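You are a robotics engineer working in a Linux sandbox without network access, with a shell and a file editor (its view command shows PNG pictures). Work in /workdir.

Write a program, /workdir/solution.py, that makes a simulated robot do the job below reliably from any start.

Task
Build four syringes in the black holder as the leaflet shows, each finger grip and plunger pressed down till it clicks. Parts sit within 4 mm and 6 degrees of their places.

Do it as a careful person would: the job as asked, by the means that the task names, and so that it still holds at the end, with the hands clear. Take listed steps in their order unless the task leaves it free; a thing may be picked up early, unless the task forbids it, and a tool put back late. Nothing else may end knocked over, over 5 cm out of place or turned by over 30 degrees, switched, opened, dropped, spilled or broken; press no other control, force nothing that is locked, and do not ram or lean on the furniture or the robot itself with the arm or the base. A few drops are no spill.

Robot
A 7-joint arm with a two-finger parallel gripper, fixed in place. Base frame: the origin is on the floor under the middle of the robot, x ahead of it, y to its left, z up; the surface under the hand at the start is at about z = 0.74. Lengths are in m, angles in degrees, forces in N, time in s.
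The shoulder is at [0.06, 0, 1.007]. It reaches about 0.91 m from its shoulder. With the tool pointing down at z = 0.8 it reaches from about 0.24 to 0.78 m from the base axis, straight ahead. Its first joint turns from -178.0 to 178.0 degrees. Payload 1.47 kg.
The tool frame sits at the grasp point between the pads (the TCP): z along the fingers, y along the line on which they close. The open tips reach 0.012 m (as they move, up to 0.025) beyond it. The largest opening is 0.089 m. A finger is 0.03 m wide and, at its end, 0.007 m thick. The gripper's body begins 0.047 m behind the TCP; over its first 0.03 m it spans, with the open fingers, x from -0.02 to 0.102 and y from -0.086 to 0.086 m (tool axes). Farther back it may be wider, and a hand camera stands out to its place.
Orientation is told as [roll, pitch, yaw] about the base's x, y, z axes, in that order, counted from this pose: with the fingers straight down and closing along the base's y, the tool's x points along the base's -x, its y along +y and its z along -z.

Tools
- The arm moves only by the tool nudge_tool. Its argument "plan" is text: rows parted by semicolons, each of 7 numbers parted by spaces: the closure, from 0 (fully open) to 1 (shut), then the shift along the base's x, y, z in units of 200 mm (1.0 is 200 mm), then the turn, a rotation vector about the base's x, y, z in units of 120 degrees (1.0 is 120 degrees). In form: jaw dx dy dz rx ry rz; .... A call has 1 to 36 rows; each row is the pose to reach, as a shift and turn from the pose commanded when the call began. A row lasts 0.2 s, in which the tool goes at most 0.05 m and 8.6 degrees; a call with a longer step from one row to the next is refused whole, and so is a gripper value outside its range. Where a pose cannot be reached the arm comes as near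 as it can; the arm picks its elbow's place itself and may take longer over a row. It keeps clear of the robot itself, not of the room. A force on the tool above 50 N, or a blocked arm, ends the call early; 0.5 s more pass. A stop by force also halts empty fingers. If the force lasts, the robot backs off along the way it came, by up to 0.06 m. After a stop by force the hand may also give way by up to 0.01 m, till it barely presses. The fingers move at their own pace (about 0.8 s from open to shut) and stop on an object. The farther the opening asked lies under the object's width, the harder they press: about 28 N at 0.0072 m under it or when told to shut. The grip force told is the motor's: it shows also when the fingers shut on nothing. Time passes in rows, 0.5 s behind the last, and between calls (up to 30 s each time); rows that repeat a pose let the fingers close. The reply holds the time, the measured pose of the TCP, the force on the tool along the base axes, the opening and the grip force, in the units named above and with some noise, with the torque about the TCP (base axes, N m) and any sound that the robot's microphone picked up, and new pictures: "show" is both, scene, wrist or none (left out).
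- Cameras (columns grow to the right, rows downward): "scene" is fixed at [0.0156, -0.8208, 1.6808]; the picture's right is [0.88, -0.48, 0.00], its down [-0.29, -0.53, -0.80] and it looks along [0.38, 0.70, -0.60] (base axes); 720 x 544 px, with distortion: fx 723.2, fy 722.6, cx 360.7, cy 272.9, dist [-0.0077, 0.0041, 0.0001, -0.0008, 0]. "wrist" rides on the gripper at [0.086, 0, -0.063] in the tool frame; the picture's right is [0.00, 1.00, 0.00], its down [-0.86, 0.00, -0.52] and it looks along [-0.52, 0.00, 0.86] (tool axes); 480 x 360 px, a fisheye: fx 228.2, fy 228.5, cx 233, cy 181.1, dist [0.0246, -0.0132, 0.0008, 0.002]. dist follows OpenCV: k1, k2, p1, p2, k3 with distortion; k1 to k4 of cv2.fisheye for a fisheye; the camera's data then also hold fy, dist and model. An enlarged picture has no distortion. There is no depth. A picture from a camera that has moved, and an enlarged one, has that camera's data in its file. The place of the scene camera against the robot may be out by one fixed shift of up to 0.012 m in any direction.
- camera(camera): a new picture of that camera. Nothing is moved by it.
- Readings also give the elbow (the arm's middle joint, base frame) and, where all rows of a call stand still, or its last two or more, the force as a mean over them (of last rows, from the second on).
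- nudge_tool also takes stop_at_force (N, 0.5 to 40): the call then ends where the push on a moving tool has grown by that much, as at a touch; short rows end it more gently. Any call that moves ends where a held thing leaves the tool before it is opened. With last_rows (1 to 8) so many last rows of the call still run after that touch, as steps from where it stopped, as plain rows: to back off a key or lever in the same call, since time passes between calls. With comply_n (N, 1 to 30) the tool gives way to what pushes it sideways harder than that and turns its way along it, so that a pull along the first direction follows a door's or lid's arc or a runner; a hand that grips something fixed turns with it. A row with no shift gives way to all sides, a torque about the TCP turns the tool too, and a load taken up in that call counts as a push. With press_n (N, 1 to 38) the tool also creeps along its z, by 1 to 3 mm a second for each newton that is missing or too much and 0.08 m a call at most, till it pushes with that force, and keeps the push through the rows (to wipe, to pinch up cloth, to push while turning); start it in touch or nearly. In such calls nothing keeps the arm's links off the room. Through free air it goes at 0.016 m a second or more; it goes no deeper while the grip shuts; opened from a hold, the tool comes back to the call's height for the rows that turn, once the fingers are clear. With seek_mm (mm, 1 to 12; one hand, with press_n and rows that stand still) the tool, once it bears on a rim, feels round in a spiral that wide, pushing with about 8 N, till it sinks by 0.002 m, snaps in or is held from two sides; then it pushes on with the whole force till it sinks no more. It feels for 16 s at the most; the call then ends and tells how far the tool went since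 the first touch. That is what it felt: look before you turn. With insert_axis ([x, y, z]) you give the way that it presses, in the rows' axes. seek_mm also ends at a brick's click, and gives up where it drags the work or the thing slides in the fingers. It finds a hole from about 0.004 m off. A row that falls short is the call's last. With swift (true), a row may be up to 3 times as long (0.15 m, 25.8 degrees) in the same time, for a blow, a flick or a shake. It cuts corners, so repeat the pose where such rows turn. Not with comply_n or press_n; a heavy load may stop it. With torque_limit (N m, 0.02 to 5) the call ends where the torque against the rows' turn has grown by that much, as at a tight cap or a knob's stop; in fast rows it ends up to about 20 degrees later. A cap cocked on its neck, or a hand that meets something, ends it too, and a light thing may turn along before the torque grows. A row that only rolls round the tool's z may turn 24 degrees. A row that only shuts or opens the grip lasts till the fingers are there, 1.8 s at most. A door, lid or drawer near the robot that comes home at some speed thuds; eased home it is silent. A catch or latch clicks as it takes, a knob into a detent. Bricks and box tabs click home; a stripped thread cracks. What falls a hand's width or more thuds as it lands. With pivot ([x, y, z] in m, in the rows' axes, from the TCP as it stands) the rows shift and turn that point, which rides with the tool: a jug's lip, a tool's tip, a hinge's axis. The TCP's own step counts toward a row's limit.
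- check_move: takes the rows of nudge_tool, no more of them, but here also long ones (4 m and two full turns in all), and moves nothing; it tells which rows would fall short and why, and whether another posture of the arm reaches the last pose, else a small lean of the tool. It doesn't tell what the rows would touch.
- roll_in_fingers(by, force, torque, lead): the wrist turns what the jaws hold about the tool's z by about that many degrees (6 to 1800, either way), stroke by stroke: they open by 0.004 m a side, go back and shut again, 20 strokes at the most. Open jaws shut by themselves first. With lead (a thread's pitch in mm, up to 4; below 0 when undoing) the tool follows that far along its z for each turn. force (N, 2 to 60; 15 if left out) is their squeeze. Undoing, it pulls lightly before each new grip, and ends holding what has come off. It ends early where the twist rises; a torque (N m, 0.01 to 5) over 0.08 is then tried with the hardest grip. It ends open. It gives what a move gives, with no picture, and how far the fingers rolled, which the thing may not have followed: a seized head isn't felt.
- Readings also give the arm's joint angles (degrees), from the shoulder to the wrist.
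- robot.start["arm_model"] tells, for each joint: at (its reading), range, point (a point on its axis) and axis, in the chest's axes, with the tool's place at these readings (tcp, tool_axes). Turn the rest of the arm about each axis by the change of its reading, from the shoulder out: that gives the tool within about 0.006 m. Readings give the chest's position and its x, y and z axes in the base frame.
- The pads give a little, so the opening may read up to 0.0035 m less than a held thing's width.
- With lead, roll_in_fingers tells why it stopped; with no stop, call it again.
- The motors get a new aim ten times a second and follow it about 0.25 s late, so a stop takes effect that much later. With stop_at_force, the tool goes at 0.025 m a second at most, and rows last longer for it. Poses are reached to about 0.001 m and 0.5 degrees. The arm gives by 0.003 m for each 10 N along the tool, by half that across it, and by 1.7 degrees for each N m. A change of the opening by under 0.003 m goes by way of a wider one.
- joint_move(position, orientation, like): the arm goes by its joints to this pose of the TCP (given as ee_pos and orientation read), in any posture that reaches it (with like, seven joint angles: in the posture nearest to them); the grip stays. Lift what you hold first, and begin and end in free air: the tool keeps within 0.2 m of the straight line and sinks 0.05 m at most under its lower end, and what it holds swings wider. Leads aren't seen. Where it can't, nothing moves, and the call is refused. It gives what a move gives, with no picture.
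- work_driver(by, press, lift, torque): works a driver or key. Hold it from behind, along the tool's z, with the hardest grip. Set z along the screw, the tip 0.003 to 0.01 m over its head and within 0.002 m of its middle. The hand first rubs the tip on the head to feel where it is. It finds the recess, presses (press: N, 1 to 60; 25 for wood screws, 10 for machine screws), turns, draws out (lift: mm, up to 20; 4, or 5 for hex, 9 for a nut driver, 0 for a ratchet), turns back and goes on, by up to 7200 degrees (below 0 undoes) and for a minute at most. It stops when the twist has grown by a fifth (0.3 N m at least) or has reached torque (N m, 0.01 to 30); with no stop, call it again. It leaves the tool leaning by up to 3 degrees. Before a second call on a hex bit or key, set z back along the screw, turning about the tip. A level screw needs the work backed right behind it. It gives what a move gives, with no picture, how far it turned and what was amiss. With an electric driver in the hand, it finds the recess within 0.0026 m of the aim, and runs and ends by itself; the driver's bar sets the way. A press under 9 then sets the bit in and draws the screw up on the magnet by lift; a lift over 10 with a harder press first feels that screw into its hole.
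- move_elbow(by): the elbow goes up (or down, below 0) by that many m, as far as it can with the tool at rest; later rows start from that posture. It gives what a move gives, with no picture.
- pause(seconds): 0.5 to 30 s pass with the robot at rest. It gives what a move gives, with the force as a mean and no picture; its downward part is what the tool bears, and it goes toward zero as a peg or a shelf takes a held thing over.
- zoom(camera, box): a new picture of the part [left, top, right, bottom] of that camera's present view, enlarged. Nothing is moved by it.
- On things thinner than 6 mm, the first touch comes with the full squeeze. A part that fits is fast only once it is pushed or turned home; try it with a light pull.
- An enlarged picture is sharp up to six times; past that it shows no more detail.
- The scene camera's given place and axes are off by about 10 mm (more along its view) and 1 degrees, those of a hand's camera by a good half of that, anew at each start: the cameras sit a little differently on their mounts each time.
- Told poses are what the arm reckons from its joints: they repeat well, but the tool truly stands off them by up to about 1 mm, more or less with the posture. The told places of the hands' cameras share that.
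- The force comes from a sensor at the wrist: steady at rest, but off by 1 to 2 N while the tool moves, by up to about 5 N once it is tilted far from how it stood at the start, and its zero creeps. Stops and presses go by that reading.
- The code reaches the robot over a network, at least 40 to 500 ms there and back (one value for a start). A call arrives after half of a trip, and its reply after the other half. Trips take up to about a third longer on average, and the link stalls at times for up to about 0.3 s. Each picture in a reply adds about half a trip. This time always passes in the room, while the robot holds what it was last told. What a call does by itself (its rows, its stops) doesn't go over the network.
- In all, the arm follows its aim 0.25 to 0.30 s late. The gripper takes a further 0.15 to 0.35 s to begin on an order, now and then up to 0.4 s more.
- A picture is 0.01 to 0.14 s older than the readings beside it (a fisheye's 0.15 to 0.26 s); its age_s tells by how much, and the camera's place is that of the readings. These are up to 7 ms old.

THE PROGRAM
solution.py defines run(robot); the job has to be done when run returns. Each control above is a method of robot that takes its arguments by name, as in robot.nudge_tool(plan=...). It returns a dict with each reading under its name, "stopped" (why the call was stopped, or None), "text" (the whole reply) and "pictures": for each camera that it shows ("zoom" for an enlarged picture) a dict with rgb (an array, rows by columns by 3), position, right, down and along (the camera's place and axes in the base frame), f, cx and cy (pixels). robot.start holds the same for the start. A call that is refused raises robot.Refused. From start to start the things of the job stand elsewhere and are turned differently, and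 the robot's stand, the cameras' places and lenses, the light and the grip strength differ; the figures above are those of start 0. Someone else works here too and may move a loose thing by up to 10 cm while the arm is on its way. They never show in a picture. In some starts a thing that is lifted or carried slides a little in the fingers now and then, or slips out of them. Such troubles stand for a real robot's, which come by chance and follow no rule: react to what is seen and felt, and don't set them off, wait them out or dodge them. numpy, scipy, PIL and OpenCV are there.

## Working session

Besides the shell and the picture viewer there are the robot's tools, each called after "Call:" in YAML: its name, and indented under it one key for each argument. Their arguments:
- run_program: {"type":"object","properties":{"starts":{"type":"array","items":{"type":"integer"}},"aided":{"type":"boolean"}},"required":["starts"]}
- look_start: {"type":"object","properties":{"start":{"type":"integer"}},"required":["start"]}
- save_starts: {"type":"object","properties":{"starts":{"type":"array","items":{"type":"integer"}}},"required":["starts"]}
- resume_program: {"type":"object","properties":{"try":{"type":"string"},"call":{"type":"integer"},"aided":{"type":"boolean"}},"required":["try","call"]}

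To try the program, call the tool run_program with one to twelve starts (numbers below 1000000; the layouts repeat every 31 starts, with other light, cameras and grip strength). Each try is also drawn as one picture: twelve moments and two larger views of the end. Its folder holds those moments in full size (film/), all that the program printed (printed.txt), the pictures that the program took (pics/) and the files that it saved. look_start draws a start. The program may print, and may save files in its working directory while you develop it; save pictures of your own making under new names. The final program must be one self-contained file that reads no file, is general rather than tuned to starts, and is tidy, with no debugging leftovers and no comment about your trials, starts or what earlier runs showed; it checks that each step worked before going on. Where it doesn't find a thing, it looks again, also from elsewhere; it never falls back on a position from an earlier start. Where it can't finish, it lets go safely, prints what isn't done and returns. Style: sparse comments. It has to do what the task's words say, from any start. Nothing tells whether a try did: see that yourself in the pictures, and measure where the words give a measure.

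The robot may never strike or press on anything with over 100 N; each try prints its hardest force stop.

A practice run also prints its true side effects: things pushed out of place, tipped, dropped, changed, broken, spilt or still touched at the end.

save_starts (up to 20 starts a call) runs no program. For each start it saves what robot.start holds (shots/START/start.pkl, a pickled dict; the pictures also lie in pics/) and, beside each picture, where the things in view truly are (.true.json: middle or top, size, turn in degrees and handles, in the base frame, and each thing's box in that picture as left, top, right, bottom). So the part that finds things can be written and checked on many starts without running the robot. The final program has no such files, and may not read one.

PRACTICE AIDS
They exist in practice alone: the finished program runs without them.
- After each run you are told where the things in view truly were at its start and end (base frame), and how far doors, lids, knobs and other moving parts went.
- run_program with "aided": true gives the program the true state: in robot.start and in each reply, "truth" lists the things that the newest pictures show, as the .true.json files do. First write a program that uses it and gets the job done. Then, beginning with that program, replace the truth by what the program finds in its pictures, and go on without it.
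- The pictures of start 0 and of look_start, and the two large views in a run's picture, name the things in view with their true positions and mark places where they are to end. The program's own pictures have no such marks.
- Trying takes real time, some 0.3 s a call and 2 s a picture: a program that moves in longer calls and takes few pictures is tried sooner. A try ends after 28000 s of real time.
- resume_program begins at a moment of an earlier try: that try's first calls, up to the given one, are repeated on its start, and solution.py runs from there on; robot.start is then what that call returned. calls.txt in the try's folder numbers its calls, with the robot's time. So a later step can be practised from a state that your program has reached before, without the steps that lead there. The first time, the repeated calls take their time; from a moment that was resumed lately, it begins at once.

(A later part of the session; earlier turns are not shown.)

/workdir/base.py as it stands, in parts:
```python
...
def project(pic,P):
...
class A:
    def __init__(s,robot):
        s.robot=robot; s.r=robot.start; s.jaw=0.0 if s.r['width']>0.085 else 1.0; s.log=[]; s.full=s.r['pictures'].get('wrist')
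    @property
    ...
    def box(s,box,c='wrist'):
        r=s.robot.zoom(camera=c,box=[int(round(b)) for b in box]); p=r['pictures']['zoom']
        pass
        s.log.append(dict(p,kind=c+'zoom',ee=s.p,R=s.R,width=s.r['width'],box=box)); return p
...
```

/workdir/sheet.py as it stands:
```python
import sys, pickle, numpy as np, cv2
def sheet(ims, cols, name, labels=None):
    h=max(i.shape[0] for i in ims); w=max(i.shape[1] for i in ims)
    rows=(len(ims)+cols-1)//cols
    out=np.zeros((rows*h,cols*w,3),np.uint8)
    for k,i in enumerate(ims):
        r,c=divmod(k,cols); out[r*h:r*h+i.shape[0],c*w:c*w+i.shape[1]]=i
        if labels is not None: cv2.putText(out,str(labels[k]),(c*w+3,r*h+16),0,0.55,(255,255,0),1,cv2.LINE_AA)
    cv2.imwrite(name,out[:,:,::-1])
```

View /workdir/v/a.png

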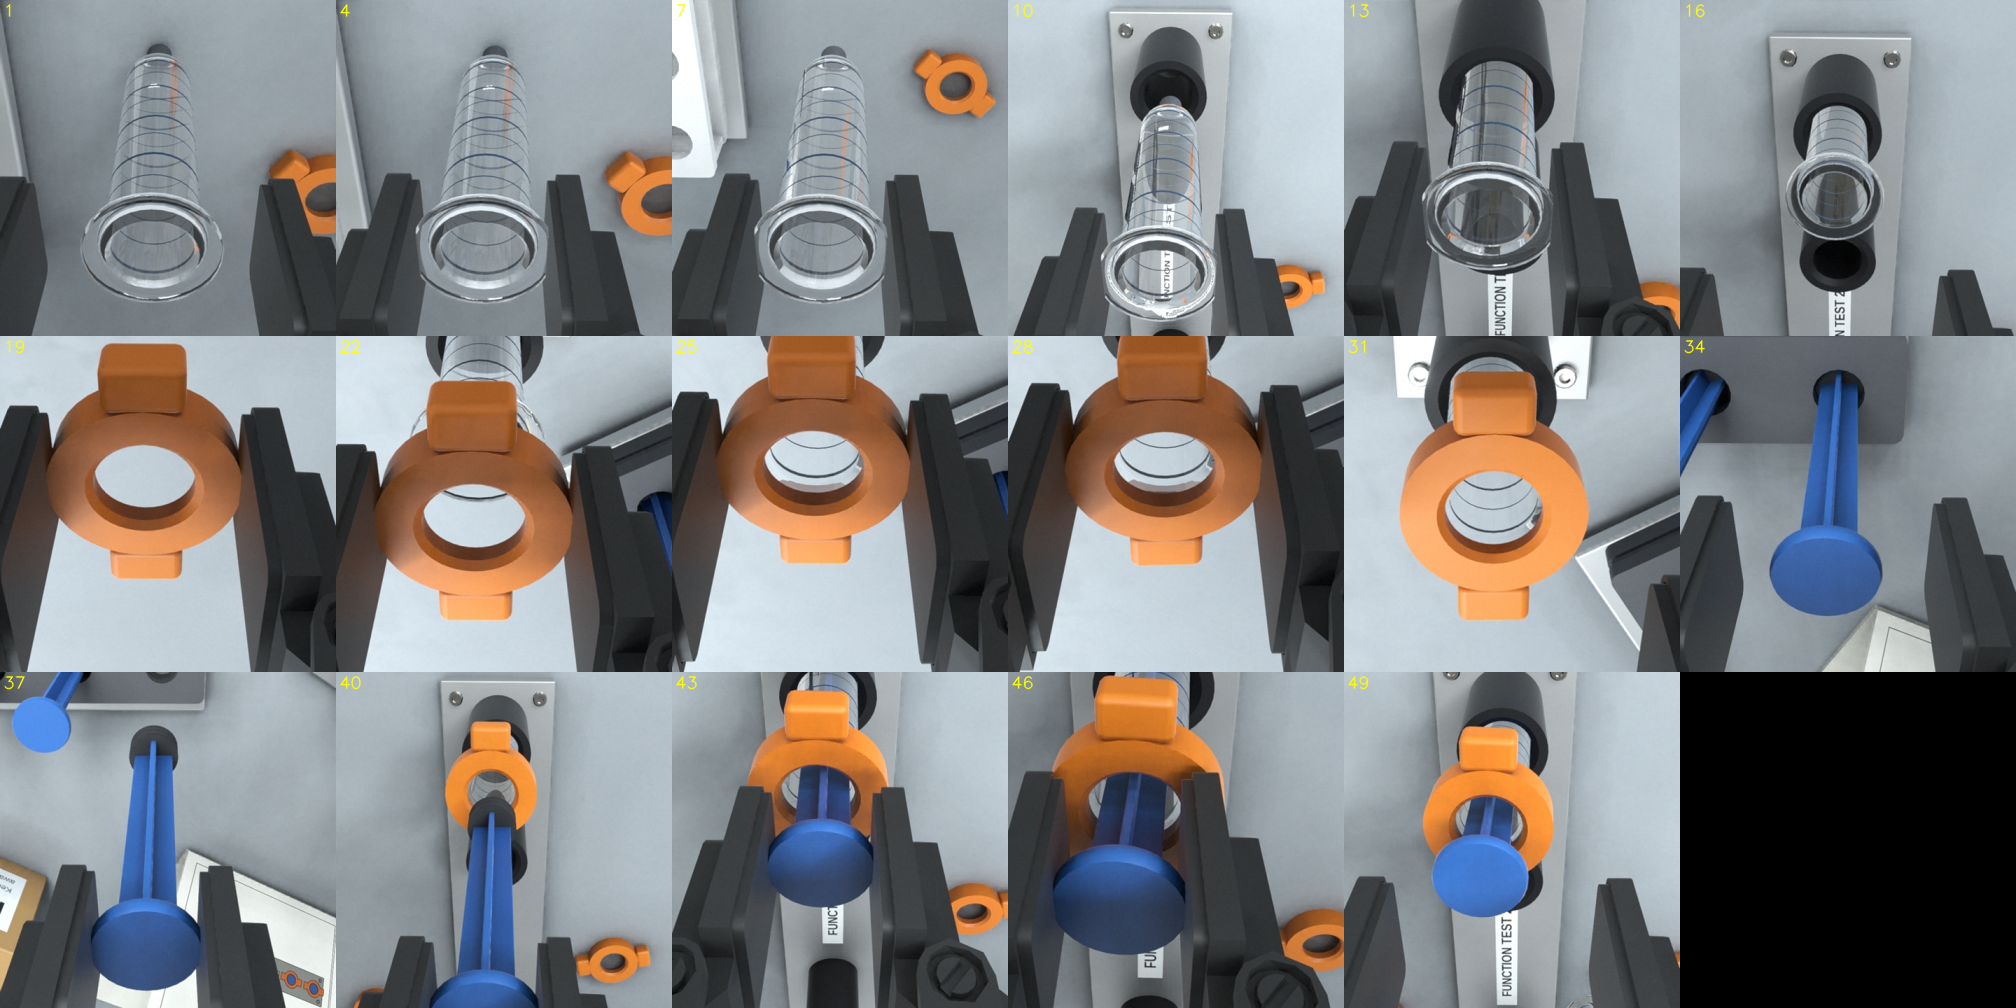

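View /workdir/v/b.png

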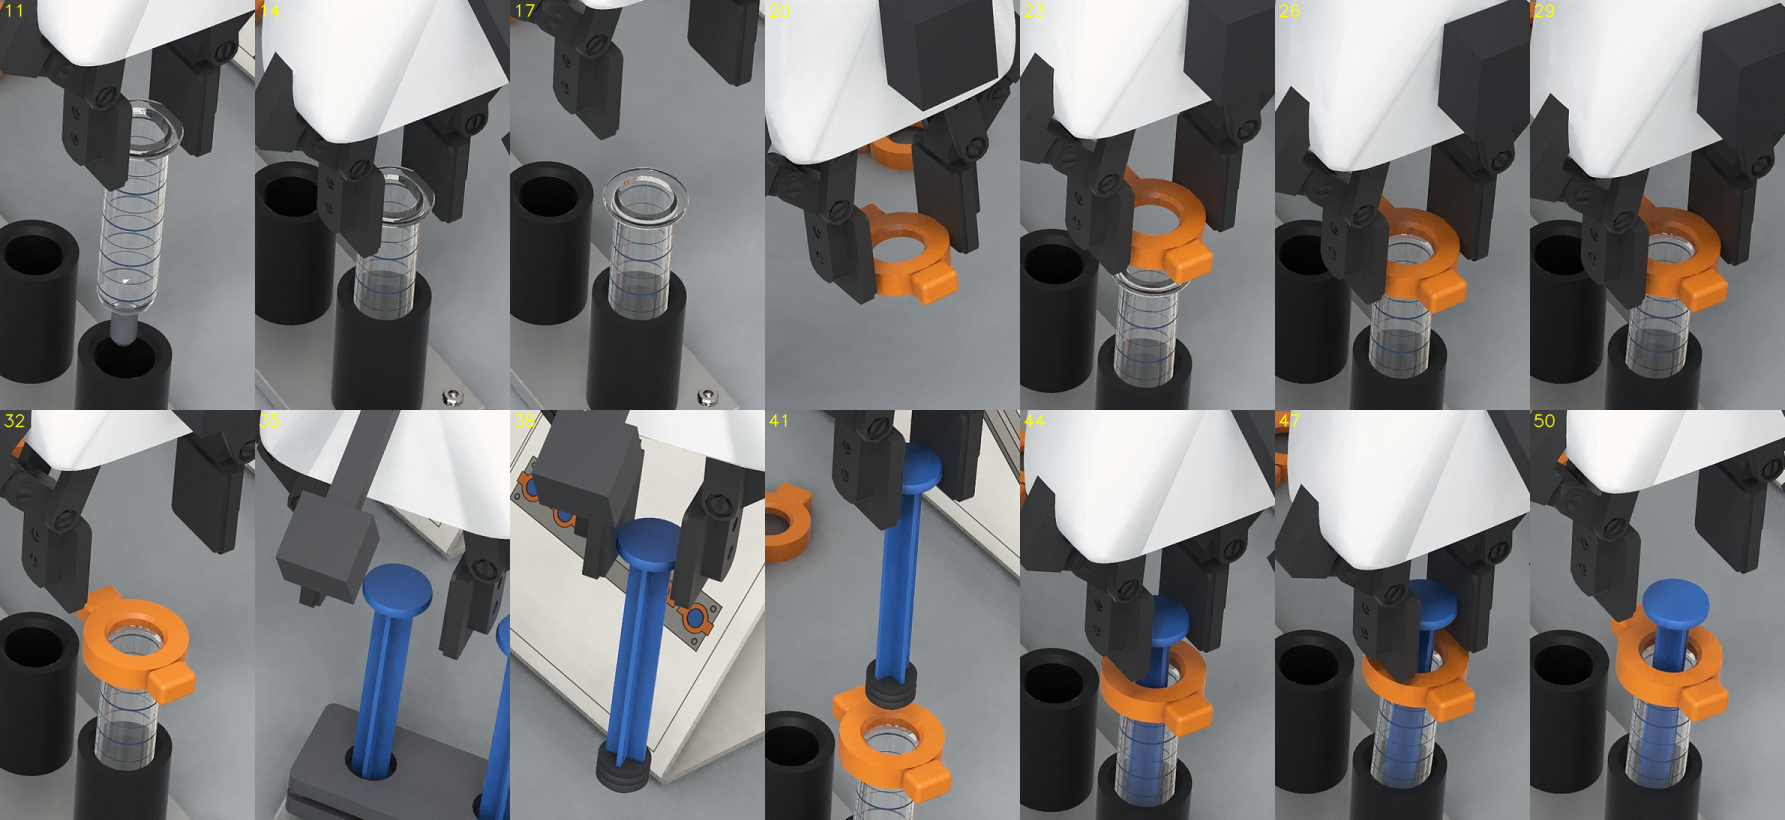

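```bash
cd /workdir; grep -n heard runs/005_start0/printed.txt | cut -c1-420; grep -n "stopped in row" runs/005_start0/printed.txt | cut -c100-420
```

```text
50:rel [  0.   0. -30.] 51.2 [0.5385, -0.1011, 0.8761] [-0.1, 0.0, -89.7] F [-0.2, -0.3, 0.3] w 0.0387 28.0 stopped in row 12: the force on the tool changed by as much as was asked; the commanded pose now lies on the row's line, as far along as the tool got {'heard': 'snap', 'stopped in row 12': "the force on the tool changed by as much as was asked; the commanded pose now lies on the row's line, as far along as the 
90:rel [ 0.  0. -3.] 96.0 [0.5381, -0.1011, 0.8971] [0.2, 0.2, 90.1] F [-0.2, -0.5, 1.8] w 0.0248 27.6  {'mean force': [-0.34, -0.38, 1.64], 'heard': 'snap'}
6 28.1 stopped in row 14: the force on the tool changed by as much as was asked; the commanded pose now lies on the row's line, as far along as the tool got {'stopped in row 14': "the force on the tool changed by as much as was asked; the commanded pose now lies on the row's line, as far along as the tool got"}
 lies on the row's line, as far along as the tool got
387 28.0 stopped in row 12: the force on the tool changed by as much as was asked; the commanded pose now lies on the row's line, as far along as the tool got {'heard': 'snap', 'stopped in row 12': "the force on the tool changed by as much as was asked; the commanded pose now lies on the row's line, as far along as the 
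```

```bash
cd /workdir
python3 -c "
import json,glob
seen=set()
for f in sorted(glob.glob('shots/*/pics/*.true.json')):
    for t in json.load(open(f))['things']:
        if t['name'] not in seen: seen.add(t['name']); print(t)
import pickle
for l in pickle.load(open('runs/005_start0/log.pkl','rb')):
    for t in l.get('truth') or []:
        if t['name'] not in seen: seen.add(t['name']); print(t)
"
cat > dev3.py <<'EOF'
from base import *
from sheet import sheet
def ortho(pic,z,res=.002):
    X,Y=np.meshgrid(np.arange(1.15,0.1,-res),np.arange(1.0,-.8,-res),indexing='ij')
    u=project(pic,np.stack([X,Y,0*X+z],-1)).astype('f4')
    im=cv2.remap(pic['rgb'],u,None,cv2.INTER_LINEAR)
    for x in np.arange(.2,1.15,.2): cv2.line(im,(0,int((1.15-x)/res)),(14,int((1.15-x)/res)),(255,0,0)); cv2.putText(im,'%.1f'%x,(16,int((1.15-x)/res)+4),0,.4,(255,0,0))
    for y in np.arange(-.6,1,.2): cv2.line(im,(int((1-y)/res),0),(int((1-y)/res),14),(255,0,0)); cv2.putText(im,'%.1f'%y,(int((1-y)/res)-10,26),0,.4,(255,0,0))
    return im
ids=[0,5,7,9,11,12,14,15,2]
sheet([ortho(pickle.load(open(f'shots/{i}/start.pkl','rb'))['pictures']['scene'],.74,.003) for i in ids],3,'v/a.png',ids)
EOF
python3 dev3.py
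```

```text
{'name': 'glass barrel', 'centre': [0.515, 0.351, 0.793], 'size': [0.032, 0.032, 0.107], 'yaw': 159.0, 'tilt': 0, 'foot_top_z': [0.74, 0.847], 'box': [295, 231, 309, 276]}
{'name': 'finger grip', 'centre': [0.446, 0.086, 0.745], 'size': [0.058, 0.039, 0.01], 'yaw': 12.0, 'tilt': 0, 'foot_top_z': [0.74, 0.75], 'box': [318, 346, 346, 366]}
{'name': 'plunger', 'centre': [0.613, -0.199, 0.807], 'size': [0.025, 0.025, 0.11], 'yaw': -58.0, 'tilt': 0, 'foot_top_z': [0.752, 0.862], 'box': [492, 368, 511, 416]}
{'name': 'barrel stand', 'centre': [0.608, 0.358, 0.767], 'size': [0.068, 0.204, 0.055], 'yaw': 0.0, 'tilt': 0, 'foot_top_z': [0.74, 0.795], 'box': [308, 218, 376, 288]}
{'name': 'plunger stand', 'centre': [0.669, -0.235, 0.755], 'size': [0.068, 0.204, 0.031], 'yaw': -8.0, 'tilt': 0, 'foot_top_z': [0.74, 0.771], 'box': [358, 180, 438, 245]}
{'name': 'leaflet', 'centre': [0.814, 0.056, 0.873], 'size': [0.42, 0.193, 0.265], 'yaw': -91.0, 'tilt': 0, 'foot_top_z': [0.74, 1.005], 'box': [325, 63, 540, 279]}
{'name': 'barrel case', 'centre': [0.888, 0.543, 0.782], 'size': [0.25, 0.14, 0.085], 'yaw': -91.0, 'tilt': 0, 'foot_top_z': [0.74, 0.825]}
{'name': 'plunger case', 'centre': [0.888, -0.307, 0.782], 'size': [0.25, 0.14, 0.085], 'yaw': -89.0, 'tilt': 0, 'foot_top_z': [0.74, 0.825]}
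{'name': 'blue plug', 'centre': [0.699, -0.549, 0.747], 'size': [0.014, 0.014, 0.046], 'yaw': 0.0, 'tilt': 90, 'foot_top_z': [0.739, 0.755]}
```

View /workdir/v/a.png

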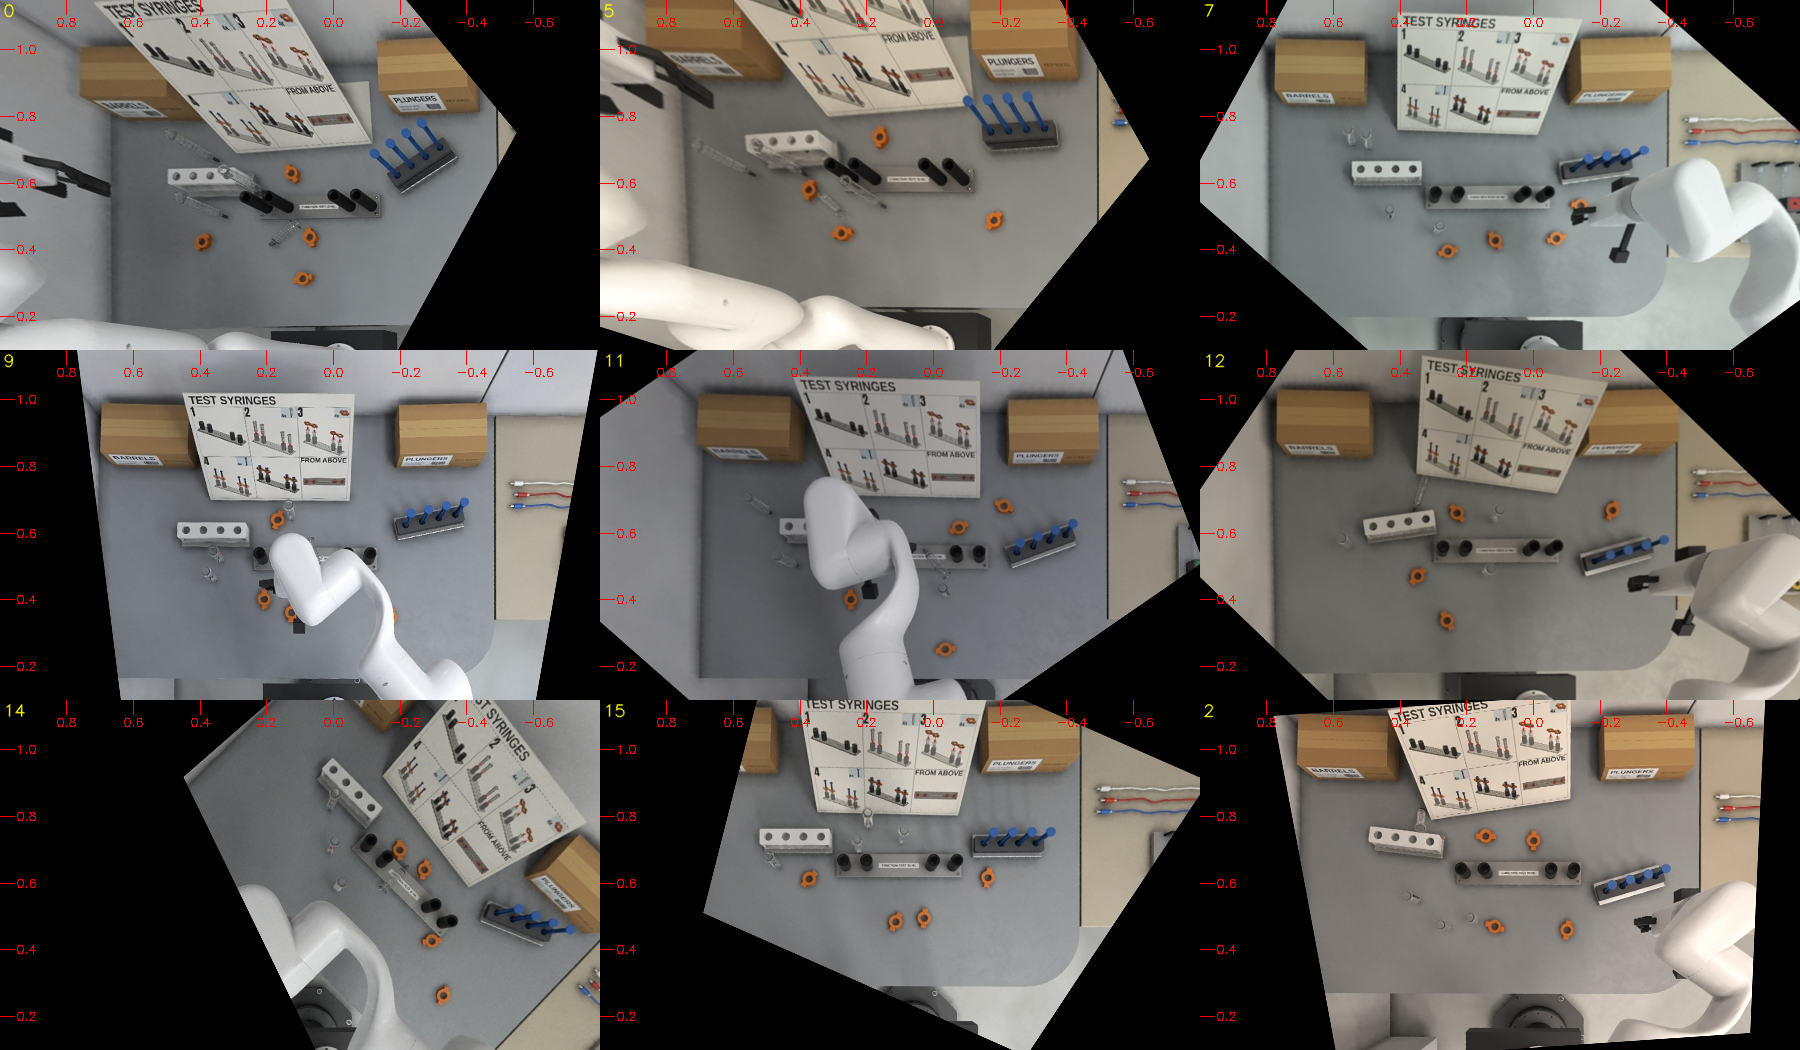

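```bash
cd /workdir; mkdir -p src; cat > src/a_geometry.py <<'EOF'
"""Builds four syringes in the holder: barrels, then finger grips, then plungers."""
import itertools

import cv2
import numpy as np
from scipy.spatial.transform import Rotation

RNG = np.random.default_rng(0)
X, Y, Z = np.eye(3)
DOWN = np.diag([-1.0, 1.0, -1.0])

# Sizes in metres. A barrel's or plunger's frame sits at its tip, z along it;
# a grip's in the middle of its underside, x along its wings; the holder's on the table.
SOCKETS = (-0.160, -0.095, 0.095, 0.160)
PLATE, SOCKET_TOP, SOCKET_R = 0.008, 0.064, 0.018
BARREL_LEN, BARREL_R, FLANGE_R = 0.107, 0.0113, 0.016
RINGS = 0.0305 + 0.009 * np.arange(9)
GRIP_R, GRIP_H, GRIP_SINK = 0.0195, 0.010, 0.005
PLUNGER_LEN, DISC_R, PLUNGER_SEAT = 0.110, 0.0125, 0.027
RACK_FLOOR = 0.012
MAX_OPEN = 0.089
LENS = np.array([0.086, 0.0, -0.063])
LENS_TILT = np.arctan2(0.52, 0.854)


class Trouble(Exception):
    """A step went wrong and has to be tried afresh."""


# ---------------------------------------------------------------- geometry

def unit(v):
    v = np.asarray(v, float)
    return v / (np.linalg.norm(v, axis=-1, keepdims=True) + 1e-12)


def turn(vector):
    return Rotation.from_rotvec(vector).as_matrix()


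def turn_of(matrix):
    return Rotation.from_matrix(matrix).as_rotvec()


def wrap(angle):
    return (angle + np.pi) % (2 * np.pi) - np.pi


def angle_between(a, b):
    return np.arccos(np.clip(unit(a) @ unit(b), -1, 1))


def frame(position=(0, 0, 0), axes=np.eye(3)):
    position, axes = np.asarray(position, float), np.asarray(axes, float)
    pose = np.zeros(np.broadcast_shapes(position.shape[:-1], axes.shape[:-2]) + (4, 4))
    pose[..., :3, :3], pose[..., :3, 3], pose[..., 3, 3] = axes, position, 1
    return pose


def axes_along(z):
    """Axes whose z is the given direction, reached by the shortest turn."""
    z = unit(z)
    side = np.cross(Z, z) + 1e-9 * X
    return turn(unit(side) * np.arctan2(np.linalg.norm(side, axis=-1), z[..., 2])[..., None])


def apply(pose, points):
    points = np.asarray(points, float)
    if points.ndim == 1:
        return pose[..., :3, :3] @ points + pose[..., :3, 3]
    return points @ np.swapaxes(pose[..., :3, :3], -1, -2) + pose[..., None, :3, 3]


def shifted(pose, shift):
    return frame(pose[..., :3, 3] + shift, pose[..., :3, :3])


def twisted(pose, twist, pivot):
    """The pose shifted by twist[:3] and turned by twist[3:] about a point of its own."""
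    axes = turn(twist[..., 3:6]) @ pose[..., :3, :3]
    return frame(apply(pose, pivot) + twist[..., :3] - axes @ pivot, axes)


def heading(v):
    return np.arctan2(v[1], v[0])


def circle(radius, z, count=48):
    a = np.linspace(0, 2 * np.pi, count, endpoint=False)
    return np.column_stack([radius * np.cos(a), radius * np.sin(a), np.full(count, z)])


def box_points(low, high, spacing):
    """Points on the surface of a box."""
    ticks = [np.linspace(a, b, 1 + int(np.ceil(abs(b - a) / spacing))) for a, b in zip(low, high)]
    grid = np.stack(np.meshgrid(*ticks), -1).reshape(-1, 3)
    return grid[(np.isclose(grid, low) | np.isclose(grid, high)).any(1)]


class Solid:
    """A box (three half sizes) or a cylinder (radius, half height) to keep clear of."""

    def __init__(self, pose, middle, half, margin):
        self.inverse = np.linalg.inv(pose @ frame(middle))
        self.half, self.margin = np.array(half, float), margin

    def room(self, points):
        p = np.abs(apply(self.inverse, points))
        if len(self.half) == 2:
            p = np.column_stack([np.hypot(p[:, 0], p[:, 1]), p[:, 2]])
        p -= self.half
        return np.linalg.norm(np.maximum(p, 0), axis=1) + np.minimum(p.max(1), 0) - self.margin


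def room(solids, points):
    return min(solid.room(points).min() for solid in solids)


def finger_reach(width):
    """How far the fingertips stand out beyond the TCP; they swing on 55 mm links."""
    return np.sqrt(0.055 ** 2 - (0.0355 - (MAX_OPEN - width) / 2) ** 2) - 0.030


def finger_blocks(width):
    y, z = width / 2, finger_reach(width)
    blocks = [((-0.016, y, z - 0.045), (0.016, y + 0.007, z)),
              ((-0.009, y + 0.007, z - 0.045), (0.009, y + 0.015, z - 0.016)),
              ((-0.015, y + 0.003, z - 0.062), (0.015, y + 0.024, z - 0.039)),
              ((-0.012, y + 0.015, z - 0.085), (0.012, y + 0.040, z - 0.052))]
    return blocks + [((a[0], -b[1], a[2]), (b[0], -a[1], b[2])) for a, b in blocks]


BODY_BLOCKS = [((-0.021, -0.052, -0.085), (0.021, 0.052, -0.047)),
               ((-0.033, -0.052, -0.130), (0.033, 0.052, -0.085)),
               ((-0.060, -0.030, -0.140), (-0.030, 0.030, -0.088)),
               ((0.070, -0.016, -0.092), (0.108, 0.016, -0.055)),
               ((0.030, -0.006, -0.115), (0.085, 0.006, -0.075)),
               ((-0.045, -0.045, -0.200), (0.045, 0.045, -0.130))]
BODY_POINTS = np.vstack([box_points(a, b, 0.016) for a, b in BODY_BLOCKS]
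                        + [circle(r, z, 12) for r, z in ((0.06, -0.2), (0.075, -0.25), (0.06, -0.31))])


def hand_points(width, spacing=0.008):
    return np.vstack([box_points(a, b, spacing) for a, b in finger_blocks(width)] + [BODY_POINTS])
EOF
cat > dev4.py <<'EOF'
exec(open('src/a_geometry.py').read())
import pickle, base
from sheet import sheet
L=pickle.load(open('runs/004_start0/log.pkl','rb')); h=np.load('h0.npy')[:7]
ims=[]
for i in (50,53,59,63):
    l=L[i]; im=l['rgb'].copy(); T=frame(l['ee'],l['R'])
    for a,b in finger_blocks(l['width'])+BODY_BLOCKS:
        u=base.project(l,apply(T,box_points(a,b,1)))+SH if (SH:=np.array([0,0])) is not None else 0
        cv2.polylines(im,[cv2.convexHull(u.astype('i4'))],True,(255,0,0),1)
    ims.append(im[:,110:610])
for i in (52,55,58):
    l=dict(L[i]); im=cv2.resize(l['rgb'],None,fx=1.38,fy=1.38); T=frame(l['ee'],l['R'])
    R=np.array([l['right'],l['down'],l['along']]).T; l['position']=l['position']+R@h[:3]; l['right'],l['down'],l['along']=(R@turn(h[3:6])).T
    im=(255*(im/255)**.6).astype('u1')
    for a,b in finger_blocks(l['width'])+BODY_BLOCKS[:1]:
        u=base.project(l,apply(T,box_points(a,b,.005)))*1.38
        cv2.polylines(im,[cv2.convexHull(u.astype('i4'))],True,(255,0,0),1)
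    ims.append(im[:,80:580])
sheet(ims,4,'v/a.png')
EOF
python3 dev4.py
```

```text
(no output)
```

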